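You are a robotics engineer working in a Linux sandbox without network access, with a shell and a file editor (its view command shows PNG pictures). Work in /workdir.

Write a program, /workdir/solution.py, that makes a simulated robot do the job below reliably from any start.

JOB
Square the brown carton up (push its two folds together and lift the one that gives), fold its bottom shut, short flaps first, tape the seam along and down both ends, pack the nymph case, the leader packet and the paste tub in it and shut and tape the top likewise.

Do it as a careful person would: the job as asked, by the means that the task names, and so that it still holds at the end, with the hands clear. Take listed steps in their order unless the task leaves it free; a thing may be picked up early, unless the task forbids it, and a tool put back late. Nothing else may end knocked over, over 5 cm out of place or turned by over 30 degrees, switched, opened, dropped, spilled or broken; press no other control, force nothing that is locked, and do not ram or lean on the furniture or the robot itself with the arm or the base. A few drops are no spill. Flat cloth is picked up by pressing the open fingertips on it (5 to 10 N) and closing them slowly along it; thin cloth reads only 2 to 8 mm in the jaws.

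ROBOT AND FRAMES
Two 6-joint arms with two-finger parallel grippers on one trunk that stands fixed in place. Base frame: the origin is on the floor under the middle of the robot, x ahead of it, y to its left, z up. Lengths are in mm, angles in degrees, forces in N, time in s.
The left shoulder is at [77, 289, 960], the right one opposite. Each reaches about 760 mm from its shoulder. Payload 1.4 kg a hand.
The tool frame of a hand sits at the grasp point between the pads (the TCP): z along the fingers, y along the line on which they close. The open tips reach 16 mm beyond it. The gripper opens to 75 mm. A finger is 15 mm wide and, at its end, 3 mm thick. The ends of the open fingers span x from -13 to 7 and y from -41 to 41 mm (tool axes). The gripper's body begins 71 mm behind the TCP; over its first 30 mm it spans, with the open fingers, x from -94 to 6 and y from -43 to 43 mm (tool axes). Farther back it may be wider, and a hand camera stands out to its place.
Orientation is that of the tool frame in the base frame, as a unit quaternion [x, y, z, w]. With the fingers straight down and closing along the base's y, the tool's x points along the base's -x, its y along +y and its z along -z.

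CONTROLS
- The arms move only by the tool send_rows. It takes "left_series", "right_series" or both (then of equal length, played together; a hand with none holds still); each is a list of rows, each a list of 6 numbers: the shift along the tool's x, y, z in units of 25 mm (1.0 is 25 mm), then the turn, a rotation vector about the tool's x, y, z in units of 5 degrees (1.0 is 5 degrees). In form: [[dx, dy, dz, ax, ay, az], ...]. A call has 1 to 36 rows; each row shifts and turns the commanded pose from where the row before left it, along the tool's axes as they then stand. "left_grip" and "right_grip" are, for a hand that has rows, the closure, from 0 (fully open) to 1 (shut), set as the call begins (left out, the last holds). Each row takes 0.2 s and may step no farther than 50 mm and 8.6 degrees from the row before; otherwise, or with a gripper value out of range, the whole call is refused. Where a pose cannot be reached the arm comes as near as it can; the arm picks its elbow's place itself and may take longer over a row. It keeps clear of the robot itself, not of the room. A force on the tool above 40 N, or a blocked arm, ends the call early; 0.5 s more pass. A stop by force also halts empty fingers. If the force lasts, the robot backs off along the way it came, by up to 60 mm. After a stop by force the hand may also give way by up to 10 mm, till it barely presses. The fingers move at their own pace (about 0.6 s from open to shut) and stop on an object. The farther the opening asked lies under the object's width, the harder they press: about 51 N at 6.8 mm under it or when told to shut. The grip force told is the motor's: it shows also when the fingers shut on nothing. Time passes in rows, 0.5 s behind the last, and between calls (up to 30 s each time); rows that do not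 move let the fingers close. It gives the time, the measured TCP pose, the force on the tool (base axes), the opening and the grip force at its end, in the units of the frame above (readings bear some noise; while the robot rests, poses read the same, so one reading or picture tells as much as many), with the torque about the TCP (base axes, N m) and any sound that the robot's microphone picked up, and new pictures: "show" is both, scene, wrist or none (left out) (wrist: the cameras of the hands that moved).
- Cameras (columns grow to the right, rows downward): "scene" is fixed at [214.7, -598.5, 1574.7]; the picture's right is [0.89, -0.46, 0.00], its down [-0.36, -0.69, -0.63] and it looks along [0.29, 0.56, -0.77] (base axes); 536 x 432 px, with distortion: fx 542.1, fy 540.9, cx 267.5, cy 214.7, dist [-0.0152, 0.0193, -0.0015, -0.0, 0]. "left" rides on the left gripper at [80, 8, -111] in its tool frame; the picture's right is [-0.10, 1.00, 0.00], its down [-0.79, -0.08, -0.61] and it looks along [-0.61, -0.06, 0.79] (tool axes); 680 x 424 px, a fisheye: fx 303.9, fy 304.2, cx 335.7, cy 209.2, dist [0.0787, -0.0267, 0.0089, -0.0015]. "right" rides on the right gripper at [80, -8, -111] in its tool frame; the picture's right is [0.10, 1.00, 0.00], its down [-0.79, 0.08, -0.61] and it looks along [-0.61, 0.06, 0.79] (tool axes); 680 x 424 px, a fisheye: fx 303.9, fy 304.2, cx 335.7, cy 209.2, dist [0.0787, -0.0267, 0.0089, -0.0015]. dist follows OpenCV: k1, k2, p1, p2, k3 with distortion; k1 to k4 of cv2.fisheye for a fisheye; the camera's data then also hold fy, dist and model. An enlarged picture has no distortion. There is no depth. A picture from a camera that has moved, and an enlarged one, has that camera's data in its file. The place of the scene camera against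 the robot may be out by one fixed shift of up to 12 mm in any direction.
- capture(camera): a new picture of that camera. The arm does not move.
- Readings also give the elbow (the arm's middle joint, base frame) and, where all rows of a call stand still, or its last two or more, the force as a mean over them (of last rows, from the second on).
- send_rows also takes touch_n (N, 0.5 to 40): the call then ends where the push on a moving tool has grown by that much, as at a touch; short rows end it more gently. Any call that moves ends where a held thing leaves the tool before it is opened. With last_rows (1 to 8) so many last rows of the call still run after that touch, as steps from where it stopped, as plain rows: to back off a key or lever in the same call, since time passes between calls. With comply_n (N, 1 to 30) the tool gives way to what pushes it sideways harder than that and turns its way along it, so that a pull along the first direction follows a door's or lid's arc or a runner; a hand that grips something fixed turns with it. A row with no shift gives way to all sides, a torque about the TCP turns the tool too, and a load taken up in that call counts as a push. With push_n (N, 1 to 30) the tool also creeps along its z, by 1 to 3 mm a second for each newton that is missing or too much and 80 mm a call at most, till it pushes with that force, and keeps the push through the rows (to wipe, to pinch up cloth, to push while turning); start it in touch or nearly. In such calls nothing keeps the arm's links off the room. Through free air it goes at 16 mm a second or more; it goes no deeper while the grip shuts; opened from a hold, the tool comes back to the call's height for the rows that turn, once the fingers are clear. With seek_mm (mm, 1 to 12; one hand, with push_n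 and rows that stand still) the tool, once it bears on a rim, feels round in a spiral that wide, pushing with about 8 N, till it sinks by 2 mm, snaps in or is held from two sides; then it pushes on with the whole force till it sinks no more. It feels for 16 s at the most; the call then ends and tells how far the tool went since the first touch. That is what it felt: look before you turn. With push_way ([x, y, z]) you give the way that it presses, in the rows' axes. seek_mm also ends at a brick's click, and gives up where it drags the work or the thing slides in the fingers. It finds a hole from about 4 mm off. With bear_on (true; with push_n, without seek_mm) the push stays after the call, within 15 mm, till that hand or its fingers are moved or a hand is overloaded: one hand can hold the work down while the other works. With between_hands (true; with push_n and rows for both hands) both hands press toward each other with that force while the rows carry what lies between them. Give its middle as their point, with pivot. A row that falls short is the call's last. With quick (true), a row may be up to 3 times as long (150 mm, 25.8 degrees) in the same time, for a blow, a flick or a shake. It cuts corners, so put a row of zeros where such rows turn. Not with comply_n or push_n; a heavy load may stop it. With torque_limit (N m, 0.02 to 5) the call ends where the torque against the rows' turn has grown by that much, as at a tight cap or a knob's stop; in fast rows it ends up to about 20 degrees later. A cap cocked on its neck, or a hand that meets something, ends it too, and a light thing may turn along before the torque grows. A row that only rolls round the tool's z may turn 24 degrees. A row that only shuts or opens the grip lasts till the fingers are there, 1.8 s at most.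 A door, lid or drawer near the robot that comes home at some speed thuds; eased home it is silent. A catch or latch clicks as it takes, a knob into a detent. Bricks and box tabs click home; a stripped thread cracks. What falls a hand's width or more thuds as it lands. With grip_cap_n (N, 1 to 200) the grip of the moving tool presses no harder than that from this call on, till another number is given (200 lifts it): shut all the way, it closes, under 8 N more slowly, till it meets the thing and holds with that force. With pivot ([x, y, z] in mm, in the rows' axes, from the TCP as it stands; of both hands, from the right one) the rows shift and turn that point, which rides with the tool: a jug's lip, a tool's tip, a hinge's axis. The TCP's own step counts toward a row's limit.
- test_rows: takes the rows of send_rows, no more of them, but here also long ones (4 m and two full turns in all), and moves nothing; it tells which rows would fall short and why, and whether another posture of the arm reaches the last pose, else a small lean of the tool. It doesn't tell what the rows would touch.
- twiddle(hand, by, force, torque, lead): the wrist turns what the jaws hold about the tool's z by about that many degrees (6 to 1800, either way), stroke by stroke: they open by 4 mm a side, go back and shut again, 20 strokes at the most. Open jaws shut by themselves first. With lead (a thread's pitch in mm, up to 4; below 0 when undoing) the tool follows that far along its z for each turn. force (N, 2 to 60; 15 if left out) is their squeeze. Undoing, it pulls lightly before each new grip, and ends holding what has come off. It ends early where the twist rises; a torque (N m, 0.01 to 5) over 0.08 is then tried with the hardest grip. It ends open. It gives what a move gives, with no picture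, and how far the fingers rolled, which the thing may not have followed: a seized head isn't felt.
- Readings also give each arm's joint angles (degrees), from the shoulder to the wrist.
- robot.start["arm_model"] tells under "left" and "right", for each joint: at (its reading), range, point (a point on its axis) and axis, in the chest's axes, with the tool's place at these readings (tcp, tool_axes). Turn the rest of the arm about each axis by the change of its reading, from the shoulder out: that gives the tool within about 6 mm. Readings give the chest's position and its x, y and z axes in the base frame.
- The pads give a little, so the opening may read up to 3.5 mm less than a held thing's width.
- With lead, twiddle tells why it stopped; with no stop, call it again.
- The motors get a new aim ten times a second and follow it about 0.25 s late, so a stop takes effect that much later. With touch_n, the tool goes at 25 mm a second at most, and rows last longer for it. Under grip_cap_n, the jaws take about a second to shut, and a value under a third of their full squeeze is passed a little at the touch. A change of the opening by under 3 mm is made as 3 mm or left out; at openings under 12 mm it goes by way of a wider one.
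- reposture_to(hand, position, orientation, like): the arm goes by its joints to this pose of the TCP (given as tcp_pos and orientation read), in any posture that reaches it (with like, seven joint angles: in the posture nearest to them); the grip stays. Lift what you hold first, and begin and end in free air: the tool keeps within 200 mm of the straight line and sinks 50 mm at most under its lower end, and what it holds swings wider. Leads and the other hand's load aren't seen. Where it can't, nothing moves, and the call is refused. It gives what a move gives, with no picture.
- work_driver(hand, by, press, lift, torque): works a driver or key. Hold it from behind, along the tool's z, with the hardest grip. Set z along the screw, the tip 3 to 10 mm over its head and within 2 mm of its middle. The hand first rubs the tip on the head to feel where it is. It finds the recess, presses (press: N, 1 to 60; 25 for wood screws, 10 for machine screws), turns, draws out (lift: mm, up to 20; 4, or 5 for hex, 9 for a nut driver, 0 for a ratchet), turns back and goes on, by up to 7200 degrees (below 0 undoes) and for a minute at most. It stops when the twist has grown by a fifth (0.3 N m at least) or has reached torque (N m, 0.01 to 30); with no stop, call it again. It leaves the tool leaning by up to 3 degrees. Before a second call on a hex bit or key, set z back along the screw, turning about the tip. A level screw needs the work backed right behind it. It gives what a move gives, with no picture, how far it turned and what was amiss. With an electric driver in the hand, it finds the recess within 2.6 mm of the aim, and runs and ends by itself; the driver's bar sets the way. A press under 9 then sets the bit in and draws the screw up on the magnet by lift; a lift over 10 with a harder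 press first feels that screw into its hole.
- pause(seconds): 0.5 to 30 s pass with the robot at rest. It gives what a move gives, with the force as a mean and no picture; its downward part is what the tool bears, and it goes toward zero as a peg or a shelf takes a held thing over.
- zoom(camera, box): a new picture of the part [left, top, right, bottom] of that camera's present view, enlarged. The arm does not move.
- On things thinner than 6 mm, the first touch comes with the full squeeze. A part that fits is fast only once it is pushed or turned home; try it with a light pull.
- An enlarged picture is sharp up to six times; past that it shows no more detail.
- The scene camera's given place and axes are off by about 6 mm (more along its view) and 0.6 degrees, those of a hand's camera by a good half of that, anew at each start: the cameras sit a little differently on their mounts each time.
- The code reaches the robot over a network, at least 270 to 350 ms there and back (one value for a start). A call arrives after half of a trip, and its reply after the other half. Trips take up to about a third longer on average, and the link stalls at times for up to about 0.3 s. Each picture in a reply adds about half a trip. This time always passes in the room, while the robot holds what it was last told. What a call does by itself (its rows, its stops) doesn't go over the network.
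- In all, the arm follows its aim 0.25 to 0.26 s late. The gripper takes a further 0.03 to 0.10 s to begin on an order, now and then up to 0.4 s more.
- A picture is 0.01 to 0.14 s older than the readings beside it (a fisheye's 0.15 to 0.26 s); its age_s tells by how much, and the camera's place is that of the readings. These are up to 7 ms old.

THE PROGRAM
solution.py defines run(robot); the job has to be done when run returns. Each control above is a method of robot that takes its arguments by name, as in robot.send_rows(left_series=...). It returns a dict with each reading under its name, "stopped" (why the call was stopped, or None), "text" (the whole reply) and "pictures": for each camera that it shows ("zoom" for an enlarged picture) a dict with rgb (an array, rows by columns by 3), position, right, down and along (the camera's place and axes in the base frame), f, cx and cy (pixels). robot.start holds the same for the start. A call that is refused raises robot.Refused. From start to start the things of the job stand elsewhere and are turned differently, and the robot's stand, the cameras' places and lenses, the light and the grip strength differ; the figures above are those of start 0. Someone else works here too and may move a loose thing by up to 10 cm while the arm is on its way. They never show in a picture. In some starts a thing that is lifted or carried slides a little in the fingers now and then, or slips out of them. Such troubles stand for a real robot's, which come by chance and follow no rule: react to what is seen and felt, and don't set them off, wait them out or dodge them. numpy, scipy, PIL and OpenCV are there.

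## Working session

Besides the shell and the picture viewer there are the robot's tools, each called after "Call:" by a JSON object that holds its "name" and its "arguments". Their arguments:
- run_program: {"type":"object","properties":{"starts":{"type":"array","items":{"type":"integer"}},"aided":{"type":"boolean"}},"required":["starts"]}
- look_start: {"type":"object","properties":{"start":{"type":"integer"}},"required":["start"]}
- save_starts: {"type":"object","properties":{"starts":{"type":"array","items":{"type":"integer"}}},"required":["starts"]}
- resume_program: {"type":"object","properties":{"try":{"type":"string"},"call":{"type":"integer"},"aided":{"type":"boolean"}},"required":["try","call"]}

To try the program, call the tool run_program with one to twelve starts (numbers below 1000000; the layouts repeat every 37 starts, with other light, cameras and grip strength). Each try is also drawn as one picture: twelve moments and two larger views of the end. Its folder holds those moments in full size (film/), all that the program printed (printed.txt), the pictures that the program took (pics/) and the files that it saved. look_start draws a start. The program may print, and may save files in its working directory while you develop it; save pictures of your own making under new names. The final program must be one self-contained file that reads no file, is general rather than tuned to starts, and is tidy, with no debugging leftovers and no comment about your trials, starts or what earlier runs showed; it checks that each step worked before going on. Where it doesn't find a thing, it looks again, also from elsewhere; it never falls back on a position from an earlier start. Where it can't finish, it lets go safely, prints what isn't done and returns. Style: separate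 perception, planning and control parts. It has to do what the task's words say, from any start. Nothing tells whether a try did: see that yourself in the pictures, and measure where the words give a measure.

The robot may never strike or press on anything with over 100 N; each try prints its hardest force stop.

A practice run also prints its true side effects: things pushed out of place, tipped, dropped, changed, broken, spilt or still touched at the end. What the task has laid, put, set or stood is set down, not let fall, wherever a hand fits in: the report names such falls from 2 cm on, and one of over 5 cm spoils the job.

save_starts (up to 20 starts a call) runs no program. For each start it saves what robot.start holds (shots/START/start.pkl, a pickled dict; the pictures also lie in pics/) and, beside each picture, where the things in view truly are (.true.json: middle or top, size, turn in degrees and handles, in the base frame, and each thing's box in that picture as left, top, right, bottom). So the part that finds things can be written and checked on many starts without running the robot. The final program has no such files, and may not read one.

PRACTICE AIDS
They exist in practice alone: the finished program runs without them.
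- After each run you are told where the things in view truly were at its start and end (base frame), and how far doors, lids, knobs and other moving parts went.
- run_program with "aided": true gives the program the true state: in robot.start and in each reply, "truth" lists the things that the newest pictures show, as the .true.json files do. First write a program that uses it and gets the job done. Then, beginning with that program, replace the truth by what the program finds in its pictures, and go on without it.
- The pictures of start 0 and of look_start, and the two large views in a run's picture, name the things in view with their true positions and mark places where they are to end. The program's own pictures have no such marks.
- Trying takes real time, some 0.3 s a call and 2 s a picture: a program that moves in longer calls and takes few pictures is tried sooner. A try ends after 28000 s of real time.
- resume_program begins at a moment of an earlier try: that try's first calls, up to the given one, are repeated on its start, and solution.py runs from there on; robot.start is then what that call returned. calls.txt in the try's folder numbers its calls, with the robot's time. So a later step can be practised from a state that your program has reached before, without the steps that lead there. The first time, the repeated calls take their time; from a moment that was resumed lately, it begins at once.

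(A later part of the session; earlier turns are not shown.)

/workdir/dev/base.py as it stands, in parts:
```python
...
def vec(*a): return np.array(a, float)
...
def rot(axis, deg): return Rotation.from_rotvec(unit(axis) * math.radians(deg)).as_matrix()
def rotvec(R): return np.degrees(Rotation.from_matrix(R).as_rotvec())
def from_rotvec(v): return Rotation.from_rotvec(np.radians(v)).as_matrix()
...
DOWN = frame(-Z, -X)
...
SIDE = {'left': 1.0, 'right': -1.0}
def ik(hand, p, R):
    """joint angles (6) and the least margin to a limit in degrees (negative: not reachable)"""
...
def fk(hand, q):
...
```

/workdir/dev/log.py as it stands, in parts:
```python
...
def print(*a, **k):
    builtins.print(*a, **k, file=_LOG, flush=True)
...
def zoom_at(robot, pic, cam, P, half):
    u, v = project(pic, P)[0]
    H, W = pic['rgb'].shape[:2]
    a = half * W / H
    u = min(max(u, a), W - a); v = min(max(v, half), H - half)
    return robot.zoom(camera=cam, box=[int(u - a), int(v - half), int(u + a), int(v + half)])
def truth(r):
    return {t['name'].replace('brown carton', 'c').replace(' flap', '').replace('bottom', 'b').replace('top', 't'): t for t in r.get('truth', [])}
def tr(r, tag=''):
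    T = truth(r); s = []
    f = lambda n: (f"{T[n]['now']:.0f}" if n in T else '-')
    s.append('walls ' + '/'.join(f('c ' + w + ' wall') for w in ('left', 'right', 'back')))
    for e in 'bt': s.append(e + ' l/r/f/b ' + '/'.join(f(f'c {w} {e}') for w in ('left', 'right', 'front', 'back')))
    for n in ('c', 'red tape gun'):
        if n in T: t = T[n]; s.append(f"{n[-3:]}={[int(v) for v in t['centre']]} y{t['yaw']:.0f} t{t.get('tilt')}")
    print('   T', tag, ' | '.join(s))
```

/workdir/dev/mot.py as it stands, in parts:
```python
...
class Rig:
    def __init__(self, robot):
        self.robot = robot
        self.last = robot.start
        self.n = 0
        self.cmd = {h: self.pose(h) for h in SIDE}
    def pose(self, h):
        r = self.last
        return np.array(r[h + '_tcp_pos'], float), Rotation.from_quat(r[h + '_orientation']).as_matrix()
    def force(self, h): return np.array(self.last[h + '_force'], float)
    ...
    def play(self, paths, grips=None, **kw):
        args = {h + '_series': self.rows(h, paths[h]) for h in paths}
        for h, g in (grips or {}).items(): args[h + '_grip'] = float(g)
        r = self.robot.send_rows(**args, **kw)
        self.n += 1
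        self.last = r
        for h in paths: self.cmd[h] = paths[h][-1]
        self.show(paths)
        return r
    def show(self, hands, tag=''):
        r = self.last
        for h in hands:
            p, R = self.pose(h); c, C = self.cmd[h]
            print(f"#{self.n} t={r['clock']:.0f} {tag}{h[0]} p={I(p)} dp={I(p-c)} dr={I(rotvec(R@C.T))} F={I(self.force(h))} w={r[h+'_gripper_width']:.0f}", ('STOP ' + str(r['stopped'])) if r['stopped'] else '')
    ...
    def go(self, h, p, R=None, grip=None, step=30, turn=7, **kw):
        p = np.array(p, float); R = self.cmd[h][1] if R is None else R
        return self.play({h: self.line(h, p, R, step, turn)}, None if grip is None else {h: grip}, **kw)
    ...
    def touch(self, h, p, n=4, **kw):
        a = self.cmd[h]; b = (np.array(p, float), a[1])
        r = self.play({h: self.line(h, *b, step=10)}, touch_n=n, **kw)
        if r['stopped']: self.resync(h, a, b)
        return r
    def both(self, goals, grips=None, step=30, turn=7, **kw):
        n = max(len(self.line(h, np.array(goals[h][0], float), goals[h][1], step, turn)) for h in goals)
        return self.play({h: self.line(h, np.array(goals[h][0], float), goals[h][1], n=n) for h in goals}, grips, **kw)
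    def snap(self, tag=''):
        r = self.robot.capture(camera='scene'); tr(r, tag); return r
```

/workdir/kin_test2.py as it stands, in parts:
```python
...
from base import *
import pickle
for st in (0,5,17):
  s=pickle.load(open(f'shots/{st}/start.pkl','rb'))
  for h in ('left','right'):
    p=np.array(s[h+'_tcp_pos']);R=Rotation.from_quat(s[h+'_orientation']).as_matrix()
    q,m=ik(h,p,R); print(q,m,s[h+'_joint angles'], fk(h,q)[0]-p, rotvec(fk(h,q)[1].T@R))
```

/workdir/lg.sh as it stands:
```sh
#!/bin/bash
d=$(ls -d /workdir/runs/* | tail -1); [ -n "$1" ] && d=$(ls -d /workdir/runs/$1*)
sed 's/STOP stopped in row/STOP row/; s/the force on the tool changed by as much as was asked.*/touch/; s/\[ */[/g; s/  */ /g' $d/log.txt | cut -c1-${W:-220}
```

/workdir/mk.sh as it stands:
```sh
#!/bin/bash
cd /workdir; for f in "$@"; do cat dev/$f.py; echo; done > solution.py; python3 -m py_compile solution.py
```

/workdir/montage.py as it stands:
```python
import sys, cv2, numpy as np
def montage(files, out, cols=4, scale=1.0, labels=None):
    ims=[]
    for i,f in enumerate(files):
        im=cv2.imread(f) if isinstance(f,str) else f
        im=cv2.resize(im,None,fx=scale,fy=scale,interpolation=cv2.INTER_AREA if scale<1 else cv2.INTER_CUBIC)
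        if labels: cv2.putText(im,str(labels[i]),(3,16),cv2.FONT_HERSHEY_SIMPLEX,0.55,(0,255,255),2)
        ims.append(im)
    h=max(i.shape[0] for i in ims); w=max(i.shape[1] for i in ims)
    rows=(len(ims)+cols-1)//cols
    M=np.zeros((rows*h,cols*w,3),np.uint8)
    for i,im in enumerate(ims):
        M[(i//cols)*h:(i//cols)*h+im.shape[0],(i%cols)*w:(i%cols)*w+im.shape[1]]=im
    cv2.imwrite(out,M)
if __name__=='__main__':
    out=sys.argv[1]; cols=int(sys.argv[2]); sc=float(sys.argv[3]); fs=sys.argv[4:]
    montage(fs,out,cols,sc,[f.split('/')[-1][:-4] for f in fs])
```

```bash
cd /workdir; ./lg.sh; cp $(ls -d runs/* | tail -1)/film.png view/z.png
```

```text
#1 t=2 l p=435,303,843 dp=0,1,-2 dr=1,0,1 F=-4,-1,1 w=0 
#1 t=2 r p=433,-80,846 dp=-2,-1,1 dr=-1,0,0 F=-3,-1,0 w=0 
#2 t=3 l p=430,302,767 dp=-5,0,2 dr=0,1,0 F=0,0,0 w=0 
#2 t=3 r p=432,-81,768 dp=-3,-2,3 dr=-1,1,-1 F=-1,0,2 w=0 
#3 t=6 l p=433,302,743 dp=-2,0,18 dr=0,0,0 F=3,2,2 w=0 STOP row 4 (left hand): touch
#4 t=8 r p=434,-78,747 dp=0,1,21 dr=0,0,-1 F=-2,-1,1 w=0 STOP row 4 (right hand): touch
#5 t=10 l p=433,293,743 dp=-2,8,0 dr=2,0,-1 F=3,6,6 w=0 
#6 t=11 r p=436,-63,748 dp=1,1,1 dr=0,0,0 F=-2,-2,1 w=0 
 T walls 2/-/178 | b l/r/f/b 0/-/0/0 | t l/r/f/b 0/-/0/0 | gun=[454, 415, 759] y0 t0
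#7 t=13 r p=436,-59,748 dp=1,0,0 dr=0,0,0 F=-3,-2,1 w=0 
#7 t=13 l p=433,293,743 dp=-2,7,0 dr=2,0,0 F=2,6,7 w=0 
 T walls 2/-/178 | b l/r/f/b 0/-/0/0 | t l/r/f/b 0/-/0/0 | gun=[454, 415, 759] y0 t0
#8 t=14 r p=436,-54,748 dp=1,0,0 dr=0,0,0 F=-3,-1,1 w=0 
#8 t=14 l p=433,293,743 dp=-2,7,0 dr=2,0,0 F=2,6,5 w=0 
 T walls 2/-/178 | b l/r/f/b 0/-/0/0 | t l/r/f/b 0/-/0/0 | gun=[454, 415, 759] y0 t0
#9 t=16 r p=436,-54,747 dp=1,-4,-1 dr=-1,0,0 F=-2,-4,3 w=0 
#9 t=16 l p=433,289,743 dp=-2,3,0 dr=1,0,0 F=0,1,2 w=0 
 T walls 2/-/178 | b l/r/f/b 0/-/0/0 | t l/r/f/b 0/-/0/0 | gun=[454, 415, 759] y0 t0
#10 t=18 r p=435,-52,746 dp=0,-8,-2 dr=-2,0,0 F=-1,-4,2 w=0 
#10 t=18 l p=433,289,743 dp=-2,3,0 dr=1,0,0 F=0,2,2 w=0 
 T walls 2/-/178 | b l/r/f/b 0/-/0/0 | t l/r/f/b 0/-/0/0 | gun=[454, 415, 759] y0 t0
#11 t=19 r p=435,-51,746 dp=0,-12,-2 dr=-3,0,0 F=-2,-7,4 w=0 
#11 t=19 l p=433,289,743 dp=-2,4,0 dr=1,0,0 F=0,2,3 w=0 
 T walls 2/-/178 | b l/r/f/b 0/-/0/0 | t l/r/f/b 0/-/0/0 | gun=[454, 415, 759] y0 t0
#12 t=22 r p=434,-52,749 dp=-1,-11,-8 dr=-3,0,0 F=1,-3,-3 w=0 
#12 t=22 l p=433,289,743 dp=-2,4,0 dr=1,0,0 F=1,2,4 w=0 
 T 6 walls 2/-/178 | b l/r/f/b 0/-/0/0 | t l/r/f/b 0/-/0/0 | gun=[454, 415, 759] y0 t0
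#13 t=24 r p=432,-51,762 dp=-3,-12,-7 dr=-3,0,0 F=0,-4,-2 w=0 
#13 t=24 l p=433,289,743 dp=-2,4,0 dr=1,0,0 F=0,2,3 w=0 
 T 12 walls 2/-/178 | b l/r/f/b 0/-/0/0 | t l/r/f/b 0/-/0/0 | gun=[454, 415, 759] y0 t0
#14 t=26 r p=430,-49,786 dp=-5,-18,-8 dr=-4,1,1 F=0,-6,-2 w=0 
#14 t=26 l p=433,289,743 dp=-2,4,0 dr=1,0,0 F=0,2,2 w=0 
 T 25 walls 2/-/178 | b l/r/f/b 0/-/0/0 | t l/r/f/b 0/-/0/0 | gun=[454, 415, 759] y0 t0
#15 t=29 r p=428,-40,822 dp=-7,-32,-6 dr=-8,1,2 F=-2,-11,1 w=0 
#15 t=29 l p=433,290,743 dp=-2,4,0 dr=1,0,0 F=0,4,4 w=0 
 T 45 walls 2/-/178 | b l/r/f/b 0/-/0/0 | t l/r/f/b 0/-/-0/0 | gun=[454, 415, 759] y0 t0
#16 t=32 r p=425,-25,851 dp=-10,-60,-5 dr=-15,1,3 F=-3,-20,5 w=0 
#16 t=32 l p=433,292,742 dp=-2,6,0 dr=1,0,0 F=0,6,6 w=0 
 T 70 walls 2/-/178 | b l/r/f/b 0/-0/0/0 | t l/r/f/b 0/-/-0/0 | gun=[454, 415, 759] y0 t0
#17 t=34 r p=446,-10,854 dp=11,-86,-8 dr=-19,-4,3 F=0,-30,8 w=0 
#17 t=34 l p=433,299,742 dp=-2,13,0 dr=3,0,0 F=1,11,10 w=0 
 T 90 walls 2/-/178 | b l/r/f/b 0/-/0/0 | t l/r/f/b 0/-/-0/0 | gun=[454, 415, 759] y0 t0
#18 t=36 r p=423,-21,855 dp=-12,-37,-8 dr=-9,2,0 F=4,-5,3 w=0 
 T rel walls 2/-/178 | b l/r/f/b 0/-0/0/0 | t l/r/f/b 0/-/0/0 | gun=[454, 415, 759] y0 t0
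 T 5s walls 2/-/178 | b l/r/f/b 0/-0/-0/0 | t l/r/f/b 0/-/0/0 | gun=[454, 415, 759] y0 t0
```

View /workdir/view/z.png

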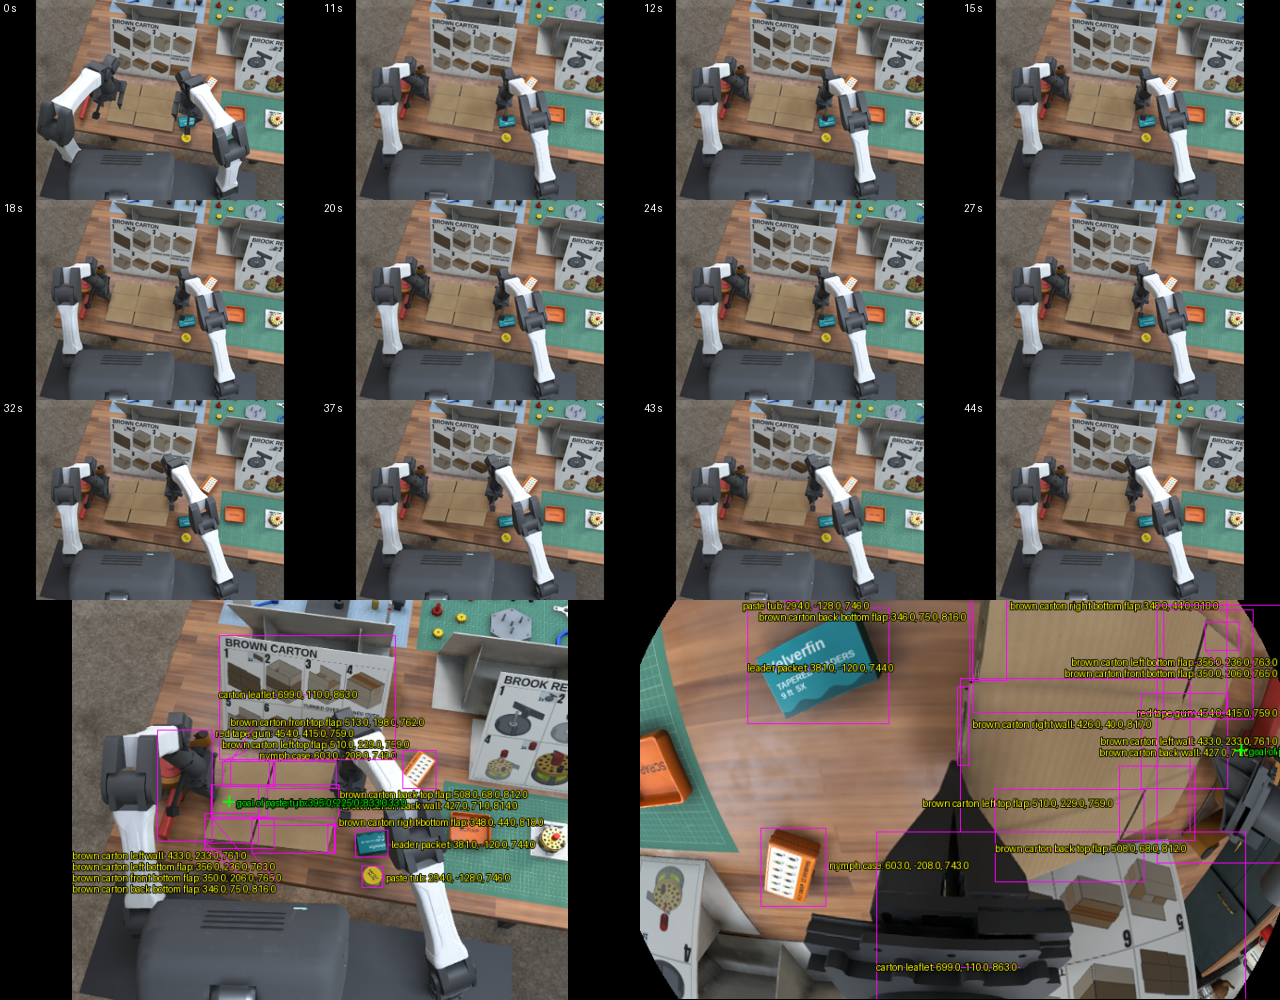

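```bash
cd /workdir; cat > dev/x.py <<'E'
def run(robot):
    g=Rig(robot)
    c=vec(435,180,730)
    R=rot(Y,-40)@DOWN
    g.both({'left':(vec(440,300,850),R),'right':(vec(470,-20,880),rot(Z,20)@R)},{'left':0,'right':0})
    g.both({'left':(vec(420,285,775),R),'right':(vec(430,-30,810),rot(Z,20)@R)},show='wrist')
    P=g.last['pictures']
    zoom_at(robot,P['left'],'left',[389,280,735],40)
    zoom_at(robot,P['left'],'left',[330,280,735],80)
    zoom_at(robot,P['right'],'right',[389,-60,735],40)
    R=rot(Z,-45)@rot(Y,-40)@DOWN
    g.go('left',vec(400,270,850),R)
    g.go('left',vec(410,260,775),R,show='wrist')
    zoom_at(robot,g.last['pictures']['left'],'left',[389,280,735],50)
E
./mk.sh base log mot x
```

```text
(no output)
```

Call:
{"name": "run_program", "arguments": {"starts": [10], "aided": true}}

```text
start 10: the program ran to its end; ended at 10 s after 8 calls; force stops 0; side effects: none; picture: runs/008_start10/film.png
truly, at the start (base frame, mm): nymph case middle [603.0, -208.0, 743.0], turned 153.0 degrees; brown carton inside top [395.0, 180.0, 803.0], turned -90.0 degrees; leader packet middle [381.0, -120.0, 744.0], turned 108.0 degrees; paste tub middle [294.0, -128.0, 746.0], turned -130.0 degrees; brown carton left bottom flap middle [358.0, 210.0, 738.0], turned to 0.0 degrees (shut 90.0, open 0.0); brown carton front bottom flap middle [354.0, 180.0, 732.0], turned to 0.0 degrees (shut 90.0, open 0.0); brown carton left wall middle [435.0, 210.0, 738.0], turned to 2.0 degrees (shut 90.0, open 0.0); brown carton back bottom flap middle [354.0, 40.0, 741.0], turned to 0.0 degrees (shut 90.0, open 0.0); brown carton back wall middle [435.0, 40.0, 741.0], turned to 178.0 degrees (shut 90.0, open 0.0); brown carton left top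 flap middle [512.0, 210.0, 738.0], turned to 0.0 degrees (shut 90.0, open 0.0); brown carton front top flap middle [516.0, 180.0, 732.0], turned to 0.0 degrees (shut 90.0, open 0.0); red tape gun middle [454.0, 415.0, 759.0], turned 0.0 degrees; brown carton back top flap middle [516.0, 40.0, 741.0], turned to 0.0 degrees (shut 90.0, open 0.0); scrap tray middle [460.0, -355.0, 741.0], turned -87.0 degrees; carton leaflet middle [699.0, 110.0, 863.0], turned -90.0 degrees
truly, at the end (base frame, mm): brown carton middle [435.0, 180.0, 732.0], turned -90.0 degrees; nymph case middle [603.0, -208.0, 743.0], turned 153.0 degrees; brown carton inside top [395.0, 180.0, 803.0], turned -90.0 degrees; leader packet middle [381.0, -120.0, 744.0], turned 108.0 degrees; paste tub middle [294.0, -128.0, 746.0], turned -130.0 degrees; brown carton left wall middle [435.0, 210.0, 738.0], turned to 2.0 degrees (shut 90.0, open 0.0); brown carton left bottom flap middle [358.0, 210.0, 738.0], turned to 0.0 degrees (shut 90.0, open 0.0); brown carton right wall middle [435.0, 10.0, 734.0], turned to 2.0 degrees (shut 90.0, open 0.0); brown carton back wall middle [435.0, 40.0, 741.0], turned to 178.0 degrees (shut 90.0, open 0.0); brown carton right bottom flap middle [358.0, 10.0, 734.0], turned to -0.0 degrees (shut 90.0, open 0.0); brown carton front bottom flap middle [354.0, 180.0, 732.0], turned to 0.0 degrees (shut 90.0, open 0.0); brown carton right top flap middle [512.0, 10.0, 734.0], turned to -0.0 degrees (shut 90.0, open 0.0); brown carton left top flap middle [512.0, 210.0, 738.0], turned to 0.0 degrees (shut 90.0, open 0.0); brown carton back bottom flap middle [354.0, 40.0, 741.0], turned to 0.0 degrees (shut 90.0, open 0.0); brown carton back top flap middle [516.0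, 40.0, 741.0], turned to 0.0 degrees (shut 90.0, open 0.0); brown carton front top flap middle [516.0, 180.0, 732.0], turned to 0.0 degrees (shut 90.0, open 0.0)
truly, parts that move: brown carton left bottom flap turns from 90 (shut) to 0 (open) degrees: 0 at the start, 0 to 0 on the way, 0 at the end; brown carton front bottom flap turns from 90 (shut) to 0 (open) degrees: 0 at the start, 0 to 0 on the way, 0 at the end; brown carton left wall turns from 90 (shut) to 0 (open) degrees: 2 at the start, 2 to 2 on the way, 2 at the end; brown carton back bottom flap turns from 90 (shut) to 0 (open) degrees: 0 at the start, 0 to 0 on the way, 0 at the end; brown carton back wall turns from 90 (shut) to 0 (open) degrees: 178 at the start, 178 to 178 on the way, 178 at the end; brown carton left top flap turns from 90 (shut) to 0 (open) degrees: 0 at the start, 0 to 0 on the way, 0 at the end; brown carton front top flap turns from 90 (shut) to 0 (open) degrees: 0 at the start, 0 to 0 on the way, 0 at the end; brown carton back top flap turns from 90 (shut) to 0 (open) degrees: 0 at the start, 0 to 0 on the way, 0 at the end
```

```bash
cd /workdir; ./lg.sh; python3 montage.py view/z.png 2 0.9 $(ls -d runs/* | tail -1)/pics/*zoom.png
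```

```text
#1 t=2 l p=434,300,847 dp=-6,0,-3 dr=0,1,1 F=0,-1,2 w=75 
#1 t=2 r p=464,-20,879 dp=-6,0,-1 dr=0,1,0 F=0,0,0 w=75 
#2 t=4 l p=411,284,772 dp=-9,-1,-3 dr=0,2,-1 F=0,0,1 w=75 
#2 t=4 r p=424,-34,809 dp=-6,-4,-1 dr=-1,1,1 F=-1,0,2 w=75 
#3 t=8 l p=402,272,850 dp=2,2,0 dr=0,-1,1 F=0,-1,-2 w=75 
#4 t=9 l p=405,260,773 dp=-5,0,-2 dr=0,1,-1 F=0,1,1 w=75 
```

View /workdir/view/z.png

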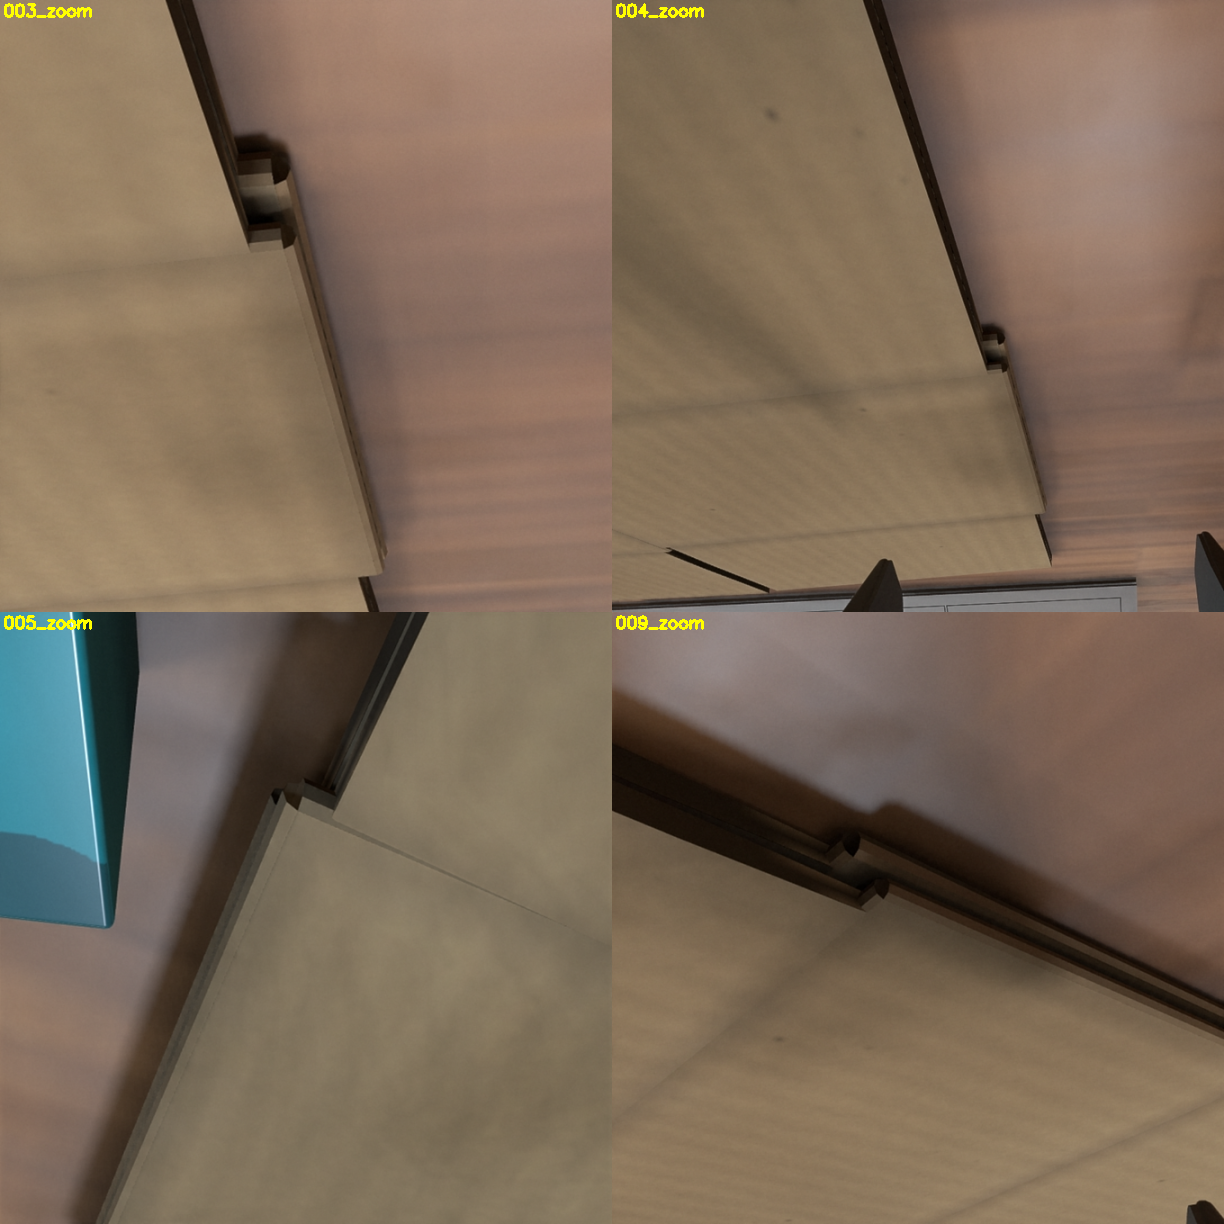

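```bash
cd /workdir; python3 - <<'E'
s=open('dev/log.py').read()
s=s.replace('''f"{T[n]['now']:.0f}" if''','''f"{T[n]['now']:.1f}" if''')
s+='''
import pickle
HIST = open('hist.pkl', 'wb')
def record(**k):
    pickle.dump(k, HIST); HIST.flush()
'''
open('dev/log.py','w').write(s)
s=open('dev/mot.py').read()
s=s.replace("        self.show(paths)\n","        record(cmd=dict(self.cmd), r={k: v for k, v in r.items() if k != 'pictures'})\n        if not self.quiet: self.show(paths)\n").replace("        self.n = 0\n","        self.n = 0; self.quiet = False\n")
open('dev/mot.py','w').write(s)
E
cat > dev/x.py <<'E'
def run(robot):
    g=Rig(robot)
    c=vec(435,180,730)
    g.quiet=True
    first=True
    for (al,ar,zl,zr) in ((45,45,1,6),(0,0,1,1),(45,0,1,1),(0,45,1,3),(30,30,1,1)):
        print('config',al,ar,zl,zr)
        RR={'left':rot(X,-al)@DOWN,'right':rot(X,ar)@DOWN}
        tip={'left':c+vec(0,112,0),'right':c+vec(0,-252,0)}
        if first:
            g.both({h:(tip[h]+vec(0,0,100)-16*RR[h][:,2],RR[h]) for h in SIDE},{'left':1,'right':1}); first=False
        g.both({h:(tip[h]+vec(0,0,15)-16*RR[h][:,2],RR[h]) for h in SIDE})
        zt={}
        for h in SIDE:
            g.touch(h,g.cmd[h][0]-vec(0,0,40),3); zt[h]=g.pose(h)[0][2]
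        zt['left']+=zl; zt['right']+=zr
        g.both({h:(vec(g.cmd[h][0][0],g.cmd[h][0][1],zt[h]+3),RR[h]) for h in SIDE})
        for k in range(16):
            goals={}
            F=0.5*(g.force('left')[1]-g.force('right')[1])
            if k==12: zt['right']+=12
            for h in SIDE:
                p,R=g.pose(h); cp,cR=g.cmd[h]
                e=rotvec(RR[h]@R.T)
                d=vec(0.7*(435-p[0]),-SIDE[h]*np.clip((33-F)*0.5,-5,4 if k<4 else 7),0.8*(zt[h]-p[2]))
                goals[h]=(cp+d,from_rotvec(0.7*e)@cR)
            r=g.both(goals,step=3)
            if k in (5,8,11,15):
                g.show(SIDE); T=truth(g.snap())
                if T['c left wall']['now']>8: return
            if r['stopped']:
                print(r['stopped']); return
        g.both({h:(tip[h]+vec(0,0,4)-16*RR[h][:,2],RR[h]) for h in SIDE},step=8)
        g.both({h:(tip[h]+vec(0,SIDE[h]*10,30)-16*RR[h][:,2],RR[h]) for h in SIDE},step=8)
        T=truth(g.snap()); c[1]=T['c left wall']['centre'][1]-30
E
./mk.sh base log mot x
```

```text
(no output)
```

Call:
{"name": "run_program", "arguments": {"starts": [16], "aided": true}}

```text
start 16: the program ran to its end; ended at 101 s after 72 calls; force stops 1, the hardest at 40 N; side effects: swap carton is still touched; swap carton back is still touched; swap leaders is still touched; picture: runs/009_start16/film.png
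truly, at the start (base frame, mm): brown carton middle [435.0, 180.0, 732.0], turned -90.0 degrees; nymph case middle [541.0, -203.0, 743.0], turned 88.0 degrees; brown carton inside top [395.0, 180.0, 803.0], turned -90.0 degrees; leader packet middle [449.0, -127.0, 744.0], turned 157.0 degrees; paste tub middle [350.0, -242.0, 746.0], turned 60.0 degrees; brown carton left bottom flap middle [358.0, 210.0, 738.0], turned to 0.0 degrees (shut 90.0, open 0.0); brown carton front bottom flap middle [354.0, 180.0, 732.0], turned to 0.0 degrees (shut 90.0, open 0.0); brown carton left wall middle [435.0, 210.0, 738.0], turned to 2.0 degrees (shut 90.0, open 0.0); brown carton back bottom flap middle [354.0, 40.0, 741.0], turned to 0.0 degrees (shut 90.0, open 0.0); brown carton left top flap middle [512.0, 210.0, 738.0], turned to 0.0 degrees (shut 90.0, open 0.0); brown carton back wall middle [435.0, 40.0, 741.0], turned to 178.0 degrees (shut 90.0, open 0.0); brown carton front top flap middle [516.0, 180.0, 732.0], turned to 0.0 degrees (shut 90.0, open 0.0); brown carton right bottom flap middle [358.0, 10.0, 734.0], turned to -0.0 degrees (shut 90.0, open 0.0); brown carton right wall middle [435.0, 10.0, 734.0], turned to 2.0 degrees (shut 90.0, open 0.0); brown carton back top flap middle [516.0, 40.0, 741.0], turned to 0.0 degrees (shut 90.0, open 0.0); spool nut middle [460.0, -555.0, 775.0], turned -90.0 degrees
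truly, at the end (base frame, mm): brown carton middle [449.0, -3.0, 733.0], turned -90.0 degrees; nymph case middle [549.0, -288.0, 743.0], turned 90.0 degrees; brown carton inside top [410.0, -3.0, 805.0], turned -90.0 degrees; leader packet middle [465.0, -276.0, 744.0], turned -174.0 degrees; paste tub middle [351.0, -261.0, 746.0], turned 62.0 degrees; brown carton left wall middle [449.0, 27.0, 739.0], turned to 2.0 degrees (shut 90.0, open 0.0); brown carton right bottom flap middle [371.0, -172.0, 734.0], turned to 0.4 degrees (shut 90.0, open 0.0); brown carton back wall middle [449.0, -143.0, 740.0], turned to 178.0 degrees (shut 90.0, open 0.0); brown carton left bottom flap middle [372.0, 28.0, 739.0], turned to 0.0 degrees (shut 90.0, open 0.0); scrap tray middle [460.0, -355.0, 741.0], turned -87.0 degrees; brown carton left top flap middle [527.0, 27.0, 739.0], turned to -0.0 degrees (shut 90.0, open 0.0); brown carton back bottom flap middle [367.0, -142.0, 740.0], turned to -0.1 degrees (shut 90.0, open 0.0); brown carton front bottom flap middle [368.0, -2.0, 733.0], turned to 0.1 degrees (shut 90.0, open 0.0); brown carton back top flap middle [530.0, -143.0, 740.0], turned to -0.0 degrees (shut 90.0, open 0.0); brown carton front top flap middle [531.0, -3.0, 733.0], turned to 0.3 degrees (shut 90.0, open 0.0); carton leaflet middle [699.0, 110.0, 863.0], turned -90.0 degrees
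truly, parts that move: brown carton left bottom flap turns from 90 (shut) to 0 (open) degrees: 0 at the start, 0 to 0 on the way, 0 at the end; brown carton front bottom flap turns from 90 (shut) to 0 (open) degrees: 0 at the start, 0 to 0.1 on the way, 0.1 at the end; brown carton left wall turns from 90 (shut) to 0 (open) degrees: 2 at the start, 2 to 2 on the way, 2 at the end; brown carton back bottom flap turns from 90 (shut) to 0 (open) degrees: 0 at the start, -0.1 to 0 on the way, -0.1 at the end; brown carton left top flap turns from 90 (shut) to 0 (open) degrees: 0 at the start, 0 to 0 on the way, -0 at the end; brown carton back wall turns from 90 (shut) to 0 (open) degrees: 178 at the start, 178 to 178 on the way, 178 at the end; brown carton front top flap turns from 90 (shut) to 0 (open) degrees: 0 at the start, 0 to 0.4 on the way, 0.3 at the end; brown carton right bottom flap turns from 90 (shut) to 0 (open) degrees: -0 at the start, -0 to 0.4 on the way, 0.4 at the end
```

```bash
cd /workdir; W=110 ./lg.sh
```

```text
config 45 45 1 6
#11 t=16 l p=435,271,762 dp=-4,-3,3 dr=-1,1,0 F=3,1,-2 w=0 
#11 t=16 r p=435,-54,763 dp=-2,0,3 dr=0,0,1 F=-2,0,2 w=0 
 T walls 2.0/2.0/178.0 | b l/r/f/b 0.0/-0.0/0.0/0.0 | t l/r/f/b 0.0/-0.0/0.0/0.0 | c=[435, 180, 732] y-90 t0
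#14 t=21 l p=435,250,762 dp=-4,-2,2 dr=-1,1,0 F=2,1,-2 w=0 
#14 t=21 r p=436,-33,763 dp=-2,-1,3 dr=0,1,1 F=-3,-1,1 w=0 
 T walls 2.0/2.0/178.0 | b l/r/f/b 0.0/-0.0/0.0/0.0 | t l/r/f/b 0.0/-0.0/0.0/0.0 | c=[435, 180, 732] y-90 t0
#17 t=26 l p=435,229,762 dp=-4,-2,3 dr=-1,1,0 F=3,1,-3 w=0 
#17 t=26 r p=437,-11,763 dp=0,0,3 dr=0,0,1 F=-2,0,1 w=0 
 T walls 2.0/2.0/178.0 | b l/r/f/b 0.0/-0.0/0.0/0.0 | t l/r/f/b 0.0/-0.0/0.0/0.0 | gun=[454, 415, 759] y0 t0
#21 t=32 l p=435,201,763 dp=-3,-3,4 dr=-1,1,0 F=2,0,-1 w=0 
#21 t=32 r p=436,16,778 dp=-1,0,3 dr=0,0,0 F=-3,-1,1 w=0 
 T walls 2.0/2.0/178.0 | b l/r/f/b 0.0/-0.0/0.0/0.0 | t l/r/f/b 0.0/-0.0/0.0/0.0 | c=[435, 180, 732] y-90 t0
 T walls 2.0/2.0/178.0 | b l/r/f/b 0.0/-0.0/0.0/0.0 | t l/r/f/b 0.0/-0.0/0.0/0.0 | gun=[453, 429, 759] y-1 t0
config 0 0 1 1
#33 t=54 l p=436,274,747 dp=-2,14,4 dr=3,0,-1 F=3,7,7 w=0 
#33 t=54 r p=433,-57,757 dp=-3,-14,6 dr=-3,0,1 F=4,-3,10 w=0 
 T walls 2.0/2.0/178.0 | b l/r/f/b 0.0/0.0/0.0/0.0 | t l/r/f/b 0.0/0.0/0.0/0.0 | c=[437, 178, 733] y-91 t1
#36 t=59 l p=436,272,747 dp=0,32,5 dr=8,0,-2 F=-1,12,12 w=0 
#36 t=59 r p=433,-54,756 dp=-8,-32,8 dr=-7,1,3 F=4,-9,15 w=0 
 T walls 2.0/2.0/178.0 | b l/r/f/b 0.0/0.0/0.0/0.0 | t l/r/f/b 0.0/0.0/0.0/0.0 | c=[436, 178, 733] y-91 t1
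#39 t=64 l p=435,269,745 dp=0,50,3 dr=12,-1,-3 F=5,19,12 w=0 
#39 t=64 r p=432,-49,756 dp=-13,-48,10 dr=-11,2,4 F=4,-12,22 w=0 
 T walls 2.0/2.0/178.0 | b l/r/f/b 0.0/0.1/0.1/0.0 | t l/r/f/b 0.0/0.0/0.1/0.0 | c=[436, 177, 733] y-91 t1
#43 t=71 l p=435,187,747 dp=-2,-4,6 dr=-2,0,0 F=-2,3,1 w=0 
#43 t=71 r p=431,26,764 dp=-3,-1,1 dr=0,1,1 F=3,2,0 w=0 
 T walls 2.0/2.0/178.0 | b l/r/f/b 0.0/0.4/0.1/-0.1 | t l/r/f/b -0.0/0.3/0.4/-0.0 | c=[436, 90, 732] y-90 t0
 T walls 2.0/2.0/178.0 | b l/r/f/b 0.0/0.4/0.1/-0.1 | t l/r/f/b -/0.2/0.4/-0.0 | c=[446, 11, 732] y-89 t0 | gu
config 45 0 1 1
#55 t=92 l p=434,114,746 dp=-10,10,-1 dr=1,3,0 F=-1,13,11 w=0 
#55 t=92 r p=434,-233,748 dp=-4,-22,2 dr=-5,1,2 F=-4,-9,4 w=0 
 T walls 2.0/2.0/178.0 | b l/r/f/b 0.0/0.4/0.1/-0.1 | t l/r/f/b -0.0/0.2/-/-0.0 | c=[448, 9, 732] y-90 t0
#58 t=97 l p=437,103,746 dp=-6,20,-3 dr=3,2,1 F=-1,23,17 w=0 
#58 t=97 r p=432,-239,747 dp=-11,-49,2 dr=-13,2,3 F=1,-14,8 w=0 
 T walls 2.0/2.0/178.0 | b l/r/f/b 0.0/0.4/0.1/-0.1 | t l/r/f/b -0.0/0.2/-/-0.0 | c=[450, 1, 733] y-91 t1
stopped in row 2 (left hand): the force on the tool passed its limit at 40 N (the readings are from after the 
```

```bash
cd /workdir; cat > an1.py <<'E'
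import sys; sys.path.insert(0,'dev')
from base import *
import pickle,glob
np.set_printoptions(precision=2)
def load(f):
    out=[]
    with open(f,'rb') as fh:
        while True:
            try: out.append(pickle.load(fh))
            except EOFError: return out
def jac(h,q):
    p,R,_=fk(h,q); J=np.zeros((6,6))
    for i in range(6):
        d=np.zeros(6); d[i]=0.01
        p2,R2,_=fk(h,q+d)
        J[:3,i]=(p2-p)/1000/np.radians(0.01); J[3:,i]=np.radians(rotvec(R2@R.T))/np.radians(0.01)
    return J
if __name__=='__main__':
  H=load('runs/009_start16/hist.pkl')
  D=[];T=[]
  for e in H[:-1]:
    r=e['r']
    if r['stopped']: continue
    for h in SIDE:
        qc,m=ik(h,*e['cmd'][h]); q=np.delete(r[h+'_joint angles'],2)
        tau=jac(h,q).T@np.r_[r[h+'_force'],r[h+'_moment']]
        D.append(q-qc);T.append(tau)
  D=np.array(D);T=np.array(T)
  for i in range(6):
    A=np.polyfit(T[:,i],D[:,i],1); print(i,A,'K',1/np.radians(A[0]),'res',np.std(D[:,i]-np.polyval(A,T[:,i])),'range',T[:,i].min(),T[:,i].max(), 'free',np.percentile(np.abs(D[:40,i]),[50,90]))
E
python3 an1.py
```

```text
0 [ 0.18 -0.08] K 320.57230177480557 res 0.1413511233254904 range -12.009709039187 1.7943685314055657 free [0.05 0.11]
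1 [ 0.14 -0.13] K 413.266803619379 res 0.46240082287227896 range -8.546598283721005 0.8253392371225395 free [0.19 0.44]
2 [-0.03  0.17] K -2268.976646531024 res 0.6280350008193283 range -3.1805190127474328 1.4657461435270491 free [0.3  0.56]
3 [1.48 0.99] K 38.60354058092972 res 1.6546702582800454 range -0.9115190188310142 3.0175964275661027 free [1.16 1.75]
4 [ 4.26 -1.06] K 13.452309012421617 res 1.4373373540341199 range -1.4455898563964849 3.3683777910037054 free [0.62 1.7 ]
5 [ 5.97 -0.2 ] K 9.5942461665575 res 0.5309979588930006 range -0.7663073383506611 0.27064648544464975 free [0.43 0.99]
```

```bash
cd /workdir; cat >> dev/base.py <<'E'

STIFF = vec(300, 300, 300, 38, 13, 10)
def jac(h, q):
    p, R, _ = fk(h, q); J = np.zeros((6, 6))
    for i in range(6):
        d = np.zeros(6); d[i] = 0.01
        p2, R2, _ = fk(h, q + d)
        J[:3, i] = (p2 - p) / 1000 / np.radians(0.01); J[3:, i] = rotvec(R2 @ R.T) / 0.01
    return J
def pressing(h, p, R, push, lever=vec(0, 0, 0)):
    """the command with which the hand stands at (p, R) and pushes with that force, at p + lever"""
    q, _ = ik(h, p, R)
    tau = jac(h, q).T @ np.r_[push, np.cross(lever / 1000, push)]
    return fk(h, q + np.degrees(tau / STIFF))[:2]
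E
cat > dev/x.py <<'E'
def run(robot):
    g=Rig(robot)
    c=vec(435,180,730)
    g.quiet=True
    RR={'left':rot(X,-35)@DOWN,'right':rot(X,35)@DOWN}
    def at(h,tip): return tip-16*RR[h][:,2],RR[h]
    g.both({'left':at('left',c+vec(0,110,100)),'right':at('right',c+vec(0,-300,100))},{'left':1,'right':1})
    g.both({'left':at('left',c+vec(0,110,25)),'right':at('right',c+vec(0,-300,20))})
    zt={}
    for h in SIDE:
        g.touch(h,g.cmd[h][0]-vec(0,0,40),3); zt[h]=(g.pose(h)[0]+16*RR[h][:,2])[2]
    print(zt)
    g.go('left',*at('left',vec(435,240,zt['left']+2)),step=8)
    g.go('left',*at('left',vec(435,250,zt['left']+8)),step=8)
    g.touch('left',g.cmd['left'][0]-vec(0,0,20),3); zt['left']=(g.pose('left')[0]+16*RR['left'][:,2])[2]
    print(zt); T=truth(g.snap()); cy=T['c left wall']['centre'][1]-30
    for zr in (5,7,3,9):
        print('config',zr)
        tip={'left':vec(435,cy+108,zt['left']+0.5),'right':vec(435,cy-248,zt['right']+zr)}
        off={h:vec(0,0,0) for h in SIDE}
        for k,(F,lift) in enumerate([(0,0),(0,0),(3,0),(6,0),(10,0),(12,6),(15,12),(20,12),(25,12),(30,12),(34,12),(36,12),(15,10),(5,2)]):
            if k==2:
                tip['left'][1]-=6; tip['right'][1]+=6
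            want={h:at(h,tip[h]+vec(0,0,lift if h=='right' else 0)) for h in SIDE}
            goals={h:pressing(h,want[h][0]+off[h],RR[h],vec(0,-SIDE[h]*F,0),16*RR[h][:,2]) for h in SIDE}
            r=g.both(goals,step=4,turn=2)
            for h in SIDE:
                e=want[h][0]-g.pose(h)[0]; off[h]+=vec(0.6,0,0.6 if k<2 else 0)*e
            if k in (1,4,7,9,11):
                g.show(SIDE)
                if k>4:
                    T=truth(g.snap())
                    if T['c left wall']['now']>4: return
            if r['stopped']:
                print(r['stopped']); return
        g.both({h:at(h,tip[h]+vec(0,SIDE[h]*12,8)) for h in SIDE},step=8)
        T=truth(g.snap()); cy=T['c left wall']['centre'][1]-30
E
./mk.sh base log mot x
```

```text
(no output)
```

Call:
{"name": "run_program", "arguments": {"starts": [20], "aided": true}}

```text
start 20: the program ran to its end; ended at 27 s after 17 calls; force stops 0; side effects: swap carton is still touched; swap carton back is still touched; swap carton left is still touched; picture: runs/010_start20/film.png
truly, at the start (base frame, mm): brown carton middle [435.0, 180.0, 732.0], turned -90.0 degrees; nymph case middle [571.0, -183.0, 743.0], turned -118.0 degrees; brown carton inside top [395.0, 180.0, 803.0], turned -90.0 degrees; leader packet middle [448.0, -245.0, 744.0], turned -86.0 degrees; paste tub middle [355.0, -228.0, 746.0], turned 38.0 degrees; spool nut middle [460.0, -555.0, 775.0], turned -90.0 degrees; reel spool middle [460.0, -555.0, 759.0], turned -130.0 degrees; reel frame middle [466.0, -555.0, 754.0], turned -90.0 degrees; scrap tray middle [460.0, -355.0, 741.0], turned -87.0 degrees; brown carton front bottom flap middle [354.0, 180.0, 732.0], turned to 0.0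 degrees (shut 90.0, open 0.0); brown carton left bottom flap middle [358.0, 210.0, 738.0], turned to 0.0 degrees (shut 90.0, open 0.0); brown carton back bottom flap middle [354.0, 40.0, 741.0], turned to 0.0 degrees (shut 90.0, open 0.0); brown carton right bottom flap middle [358.0, 10.0, 734.0], turned to -0.0 degrees (shut 90.0, open 0.0); brown carton left wall middle [435.0, 210.0, 738.0], turned to 2.0 degrees (shut 90.0, open 0.0); brown carton back wall middle [435.0, 40.0, 741.0], turned to 178.0 degrees (shut 90.0, open 0.0); brown carton right wall middle [435.0, 10.0, 734.0], turned to 2.0 degrees (shut 90.0, open 0.0)
truly, at the end (base frame, mm): nymph case middle [571.0, -183.0, 743.0], turned -118.0 degrees; brown carton inside top [396.0, 142.0, 803.0], turned -91.0 degrees; leader packet middle [448.0, -245.0, 744.0], turned -86.0 degrees; paste tub middle [355.0, -228.0, 746.0], turned 38.0 degrees; brown carton left wall middle [436.0, 173.0, 745.0], turned to 8.0 degrees (shut 90.0, open 0.0); brown carton right wall middle [433.0, -28.0, 742.0], turned to 8.0 degrees (shut 90.0, open 0.0); brown carton left bottom flap middle [359.0, 174.0, 745.0], turned to 0.0 degrees (shut 90.0, open 0.0); brown carton back wall middle [434.0, 3.0, 755.0], turned to 172.0 degrees (shut 90.0, open 0.0); brown carton left top flap middle [513.0, 172.0, 745.0], turned to 0.0 degrees (shut 90.0, open 0.0); brown carton right bottom flap middle [356.0, -27.0, 742.0], turned to -0.0 degrees (shut 90.0, open 0.0); brown carton back top flap middle [515.0, 2.0, 755.0], turned to 0.0 degrees (shut 90.0, open 0.0); brown carton front bottom flap middle [354.0, 143.0, 732.0], turned to 0.0 degrees (shut 90.0, open 0.0); brown carton front top flap middle [517.0, 141.0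, 732.0], turned to 0.0 degrees (shut 90.0, open 0.0); brown carton back bottom flap middle [352.0, 4.0, 755.0], turned to 0.0 degrees (shut 90.0, open 0.0); red tape gun middle [454.0, 415.0, 759.0], turned 0.0 degrees; scrap tray middle [460.0, -355.0, 741.0], turned -87.0 degrees
truly, parts that move: brown carton front bottom flap turns from 90 (shut) to 0 (open) degrees: 0 at the start, 0 to 0 on the way, 0 at the end; brown carton left bottom flap turns from 90 (shut) to 0 (open) degrees: 0 at the start, 0 to 0 on the way, 0 at the end; brown carton back bottom flap turns from 90 (shut) to 0 (open) degrees: 0 at the start, 0 to 0 on the way, 0 at the end; brown carton right bottom flap turns from 90 (shut) to 0 (open) degrees: -0 at the start, -0 to -0 on the way, -0 at the end; brown carton left wall turns from 90 (shut) to 0 (open) degrees: 2 at the start, 2 to 8 on the way, 8 at the end; brown carton back wall turns from 90 (shut) to 0 (open) degrees: 178 at the start, 172 to 178 on the way, 172 at the end; brown carton right wall turns from 90 (shut) to 0 (open) degrees: 2 at the start, 2 to 8 on the way, 8 at the end; brown carton left top flap turns from 90 (shut) to 0 (open) degrees: 0 at the start, 0 to 0 on the way, 0 at the end
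```

```bash
cd /workdir; W=120 ./lg.sh | sed 's/| b l.*| c=/c=/; s/| b l.*//'
```

```text
{'left': np.float64(735.4935672913762), 'right': np.float64(729.8935672913761)}
{'left': np.float64(734.4935672913762), 'right': np.float64(729.8935672913761)}
 T walls 2.0/2.0/178.0 
config 5
#9 t=18 l p=436,259,749 dp=0,-2,1 dr=0,1,1 F=-2,-1,0 w=0 
#9 t=18 r p=435,-113,748 dp=-2,1,-1 dr=0,0,0 F=-1,-1,0 w=0 
#12 t=22 l p=436,249,750 dp=0,15,-10 dr=5,-1,-1 F=3,10,6 w=0 
#12 t=22 r p=433,-102,753 dp=0,-14,-10 dr=-5,0,0 F=-1,-7,0 w=0 
#15 t=27 l p=436,246,750 dp=2,32,-24 dr=11,-2,-2 F=-2,16,1 w=0 
#15 t=27 r p=434,-100,767 dp=1,-30,-23 dr=-10,-1,0 F=-2,-14,1 w=0 
 T walls 8.0/8.0/172.0 
```

```bash
cd /workdir; cat > dev/sq.py <<'E'
def square_exp(g, c, upto=(20,40,65,90)):
    RR={'left':rot(X,-35)@DOWN,'right':rot(X,35)@DOWN}
    def at(h,tip): return tip-16*RR[h][:,2],RR[h]
    g.quiet=True
    g.both({'left':at('left',c+vec(0,110,100)),'right':at('right',c+vec(0,-300,100))},{'left':1,'right':1})
    g.both({'left':at('left',c+vec(0,110,25)),'right':at('right',c+vec(0,-300,20))})
    zt={}
    for h in SIDE:
        g.touch(h,g.cmd[h][0]-vec(0,0,40),3); zt[h]=(g.pose(h)[0]+16*RR[h][:,2])[2]
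    g.go('left',*at('left',vec(435,240,zt['left']+2)),step=8)
    g.go('left',*at('left',vec(435,250,zt['left']+8)),step=8)
    g.touch('left',g.cmd['left'][0]-vec(0,0,20),3); zt['left']=(g.pose('left')[0]+16*RR['left'][:,2])[2]
    T=truth(g.snap()); cy=T['c left wall']['centre'][1]-30
    tip={'left':vec(435,cy+108,zt['left']+0.5),'right':vec(435,cy-248,zt['right']+5)}
    off={h:vec(0,0,0) for h in SIDE}
    for k,(F,lift) in enumerate([(0,0),(0,0),(3,0),(6,0),(10,0),(12,6),(15,12),(15,24)]):
        if k==2:
            tip['left'][1]-=6; tip['right'][1]+=6
        want={h:at(h,tip[h]+vec(0,0,lift if h=='right' else 0)) for h in SIDE}
        r=g.both({h:pressing(h,want[h][0]+off[h],RR[h],vec(0,-SIDE[h]*F,0),16*RR[h][:,2]) for h in SIDE},step=4,turn=2)
        for h in SIDE:
            e=want[h][0]-g.pose(h)[0]; off[h]+=vec(0.6,0,0.6 if k<2 else 0)*e
    g.quiet=False
    g.snap()
    B=vec(435,cy-100,zt['right']+1)
    def arc(a,rad): return B+vec(0,-rad*math.cos(math.radians(a)),rad*math.sin(math.radians(a)))
    g.both({'left':pressing('left',*at('left',tip['left']),vec(0,-3,-2)),'right':at('right',arc(12,130))},step=4,turn=2)
    prev=12
    for a in upto:
        g.play({'right':[at('right',arc(b,130)) for b in np.linspace(prev,a,6)[1:]]}); prev=a
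        g.snap(a)
    return arc,at
E
cat > dev/x.py <<'E'
def run(robot):
    g=Rig(robot)
    arc,at=square_exp(g,vec(435,180,730))
    for top in (90,110,125,140):
        g.play({'right':[at('right',arc(b,130)) for b in np.linspace(70,top,8)[1:]]}); g.snap(top)
        g.play({'right':[at('right',arc(b,135)) for b in np.linspace(top,50,10)[1:]]}); g.snap('back')
        robot.pause(seconds=10); g.snap('10s')
E
./mk.sh base log mot sq x
```

```text
(no output)
```

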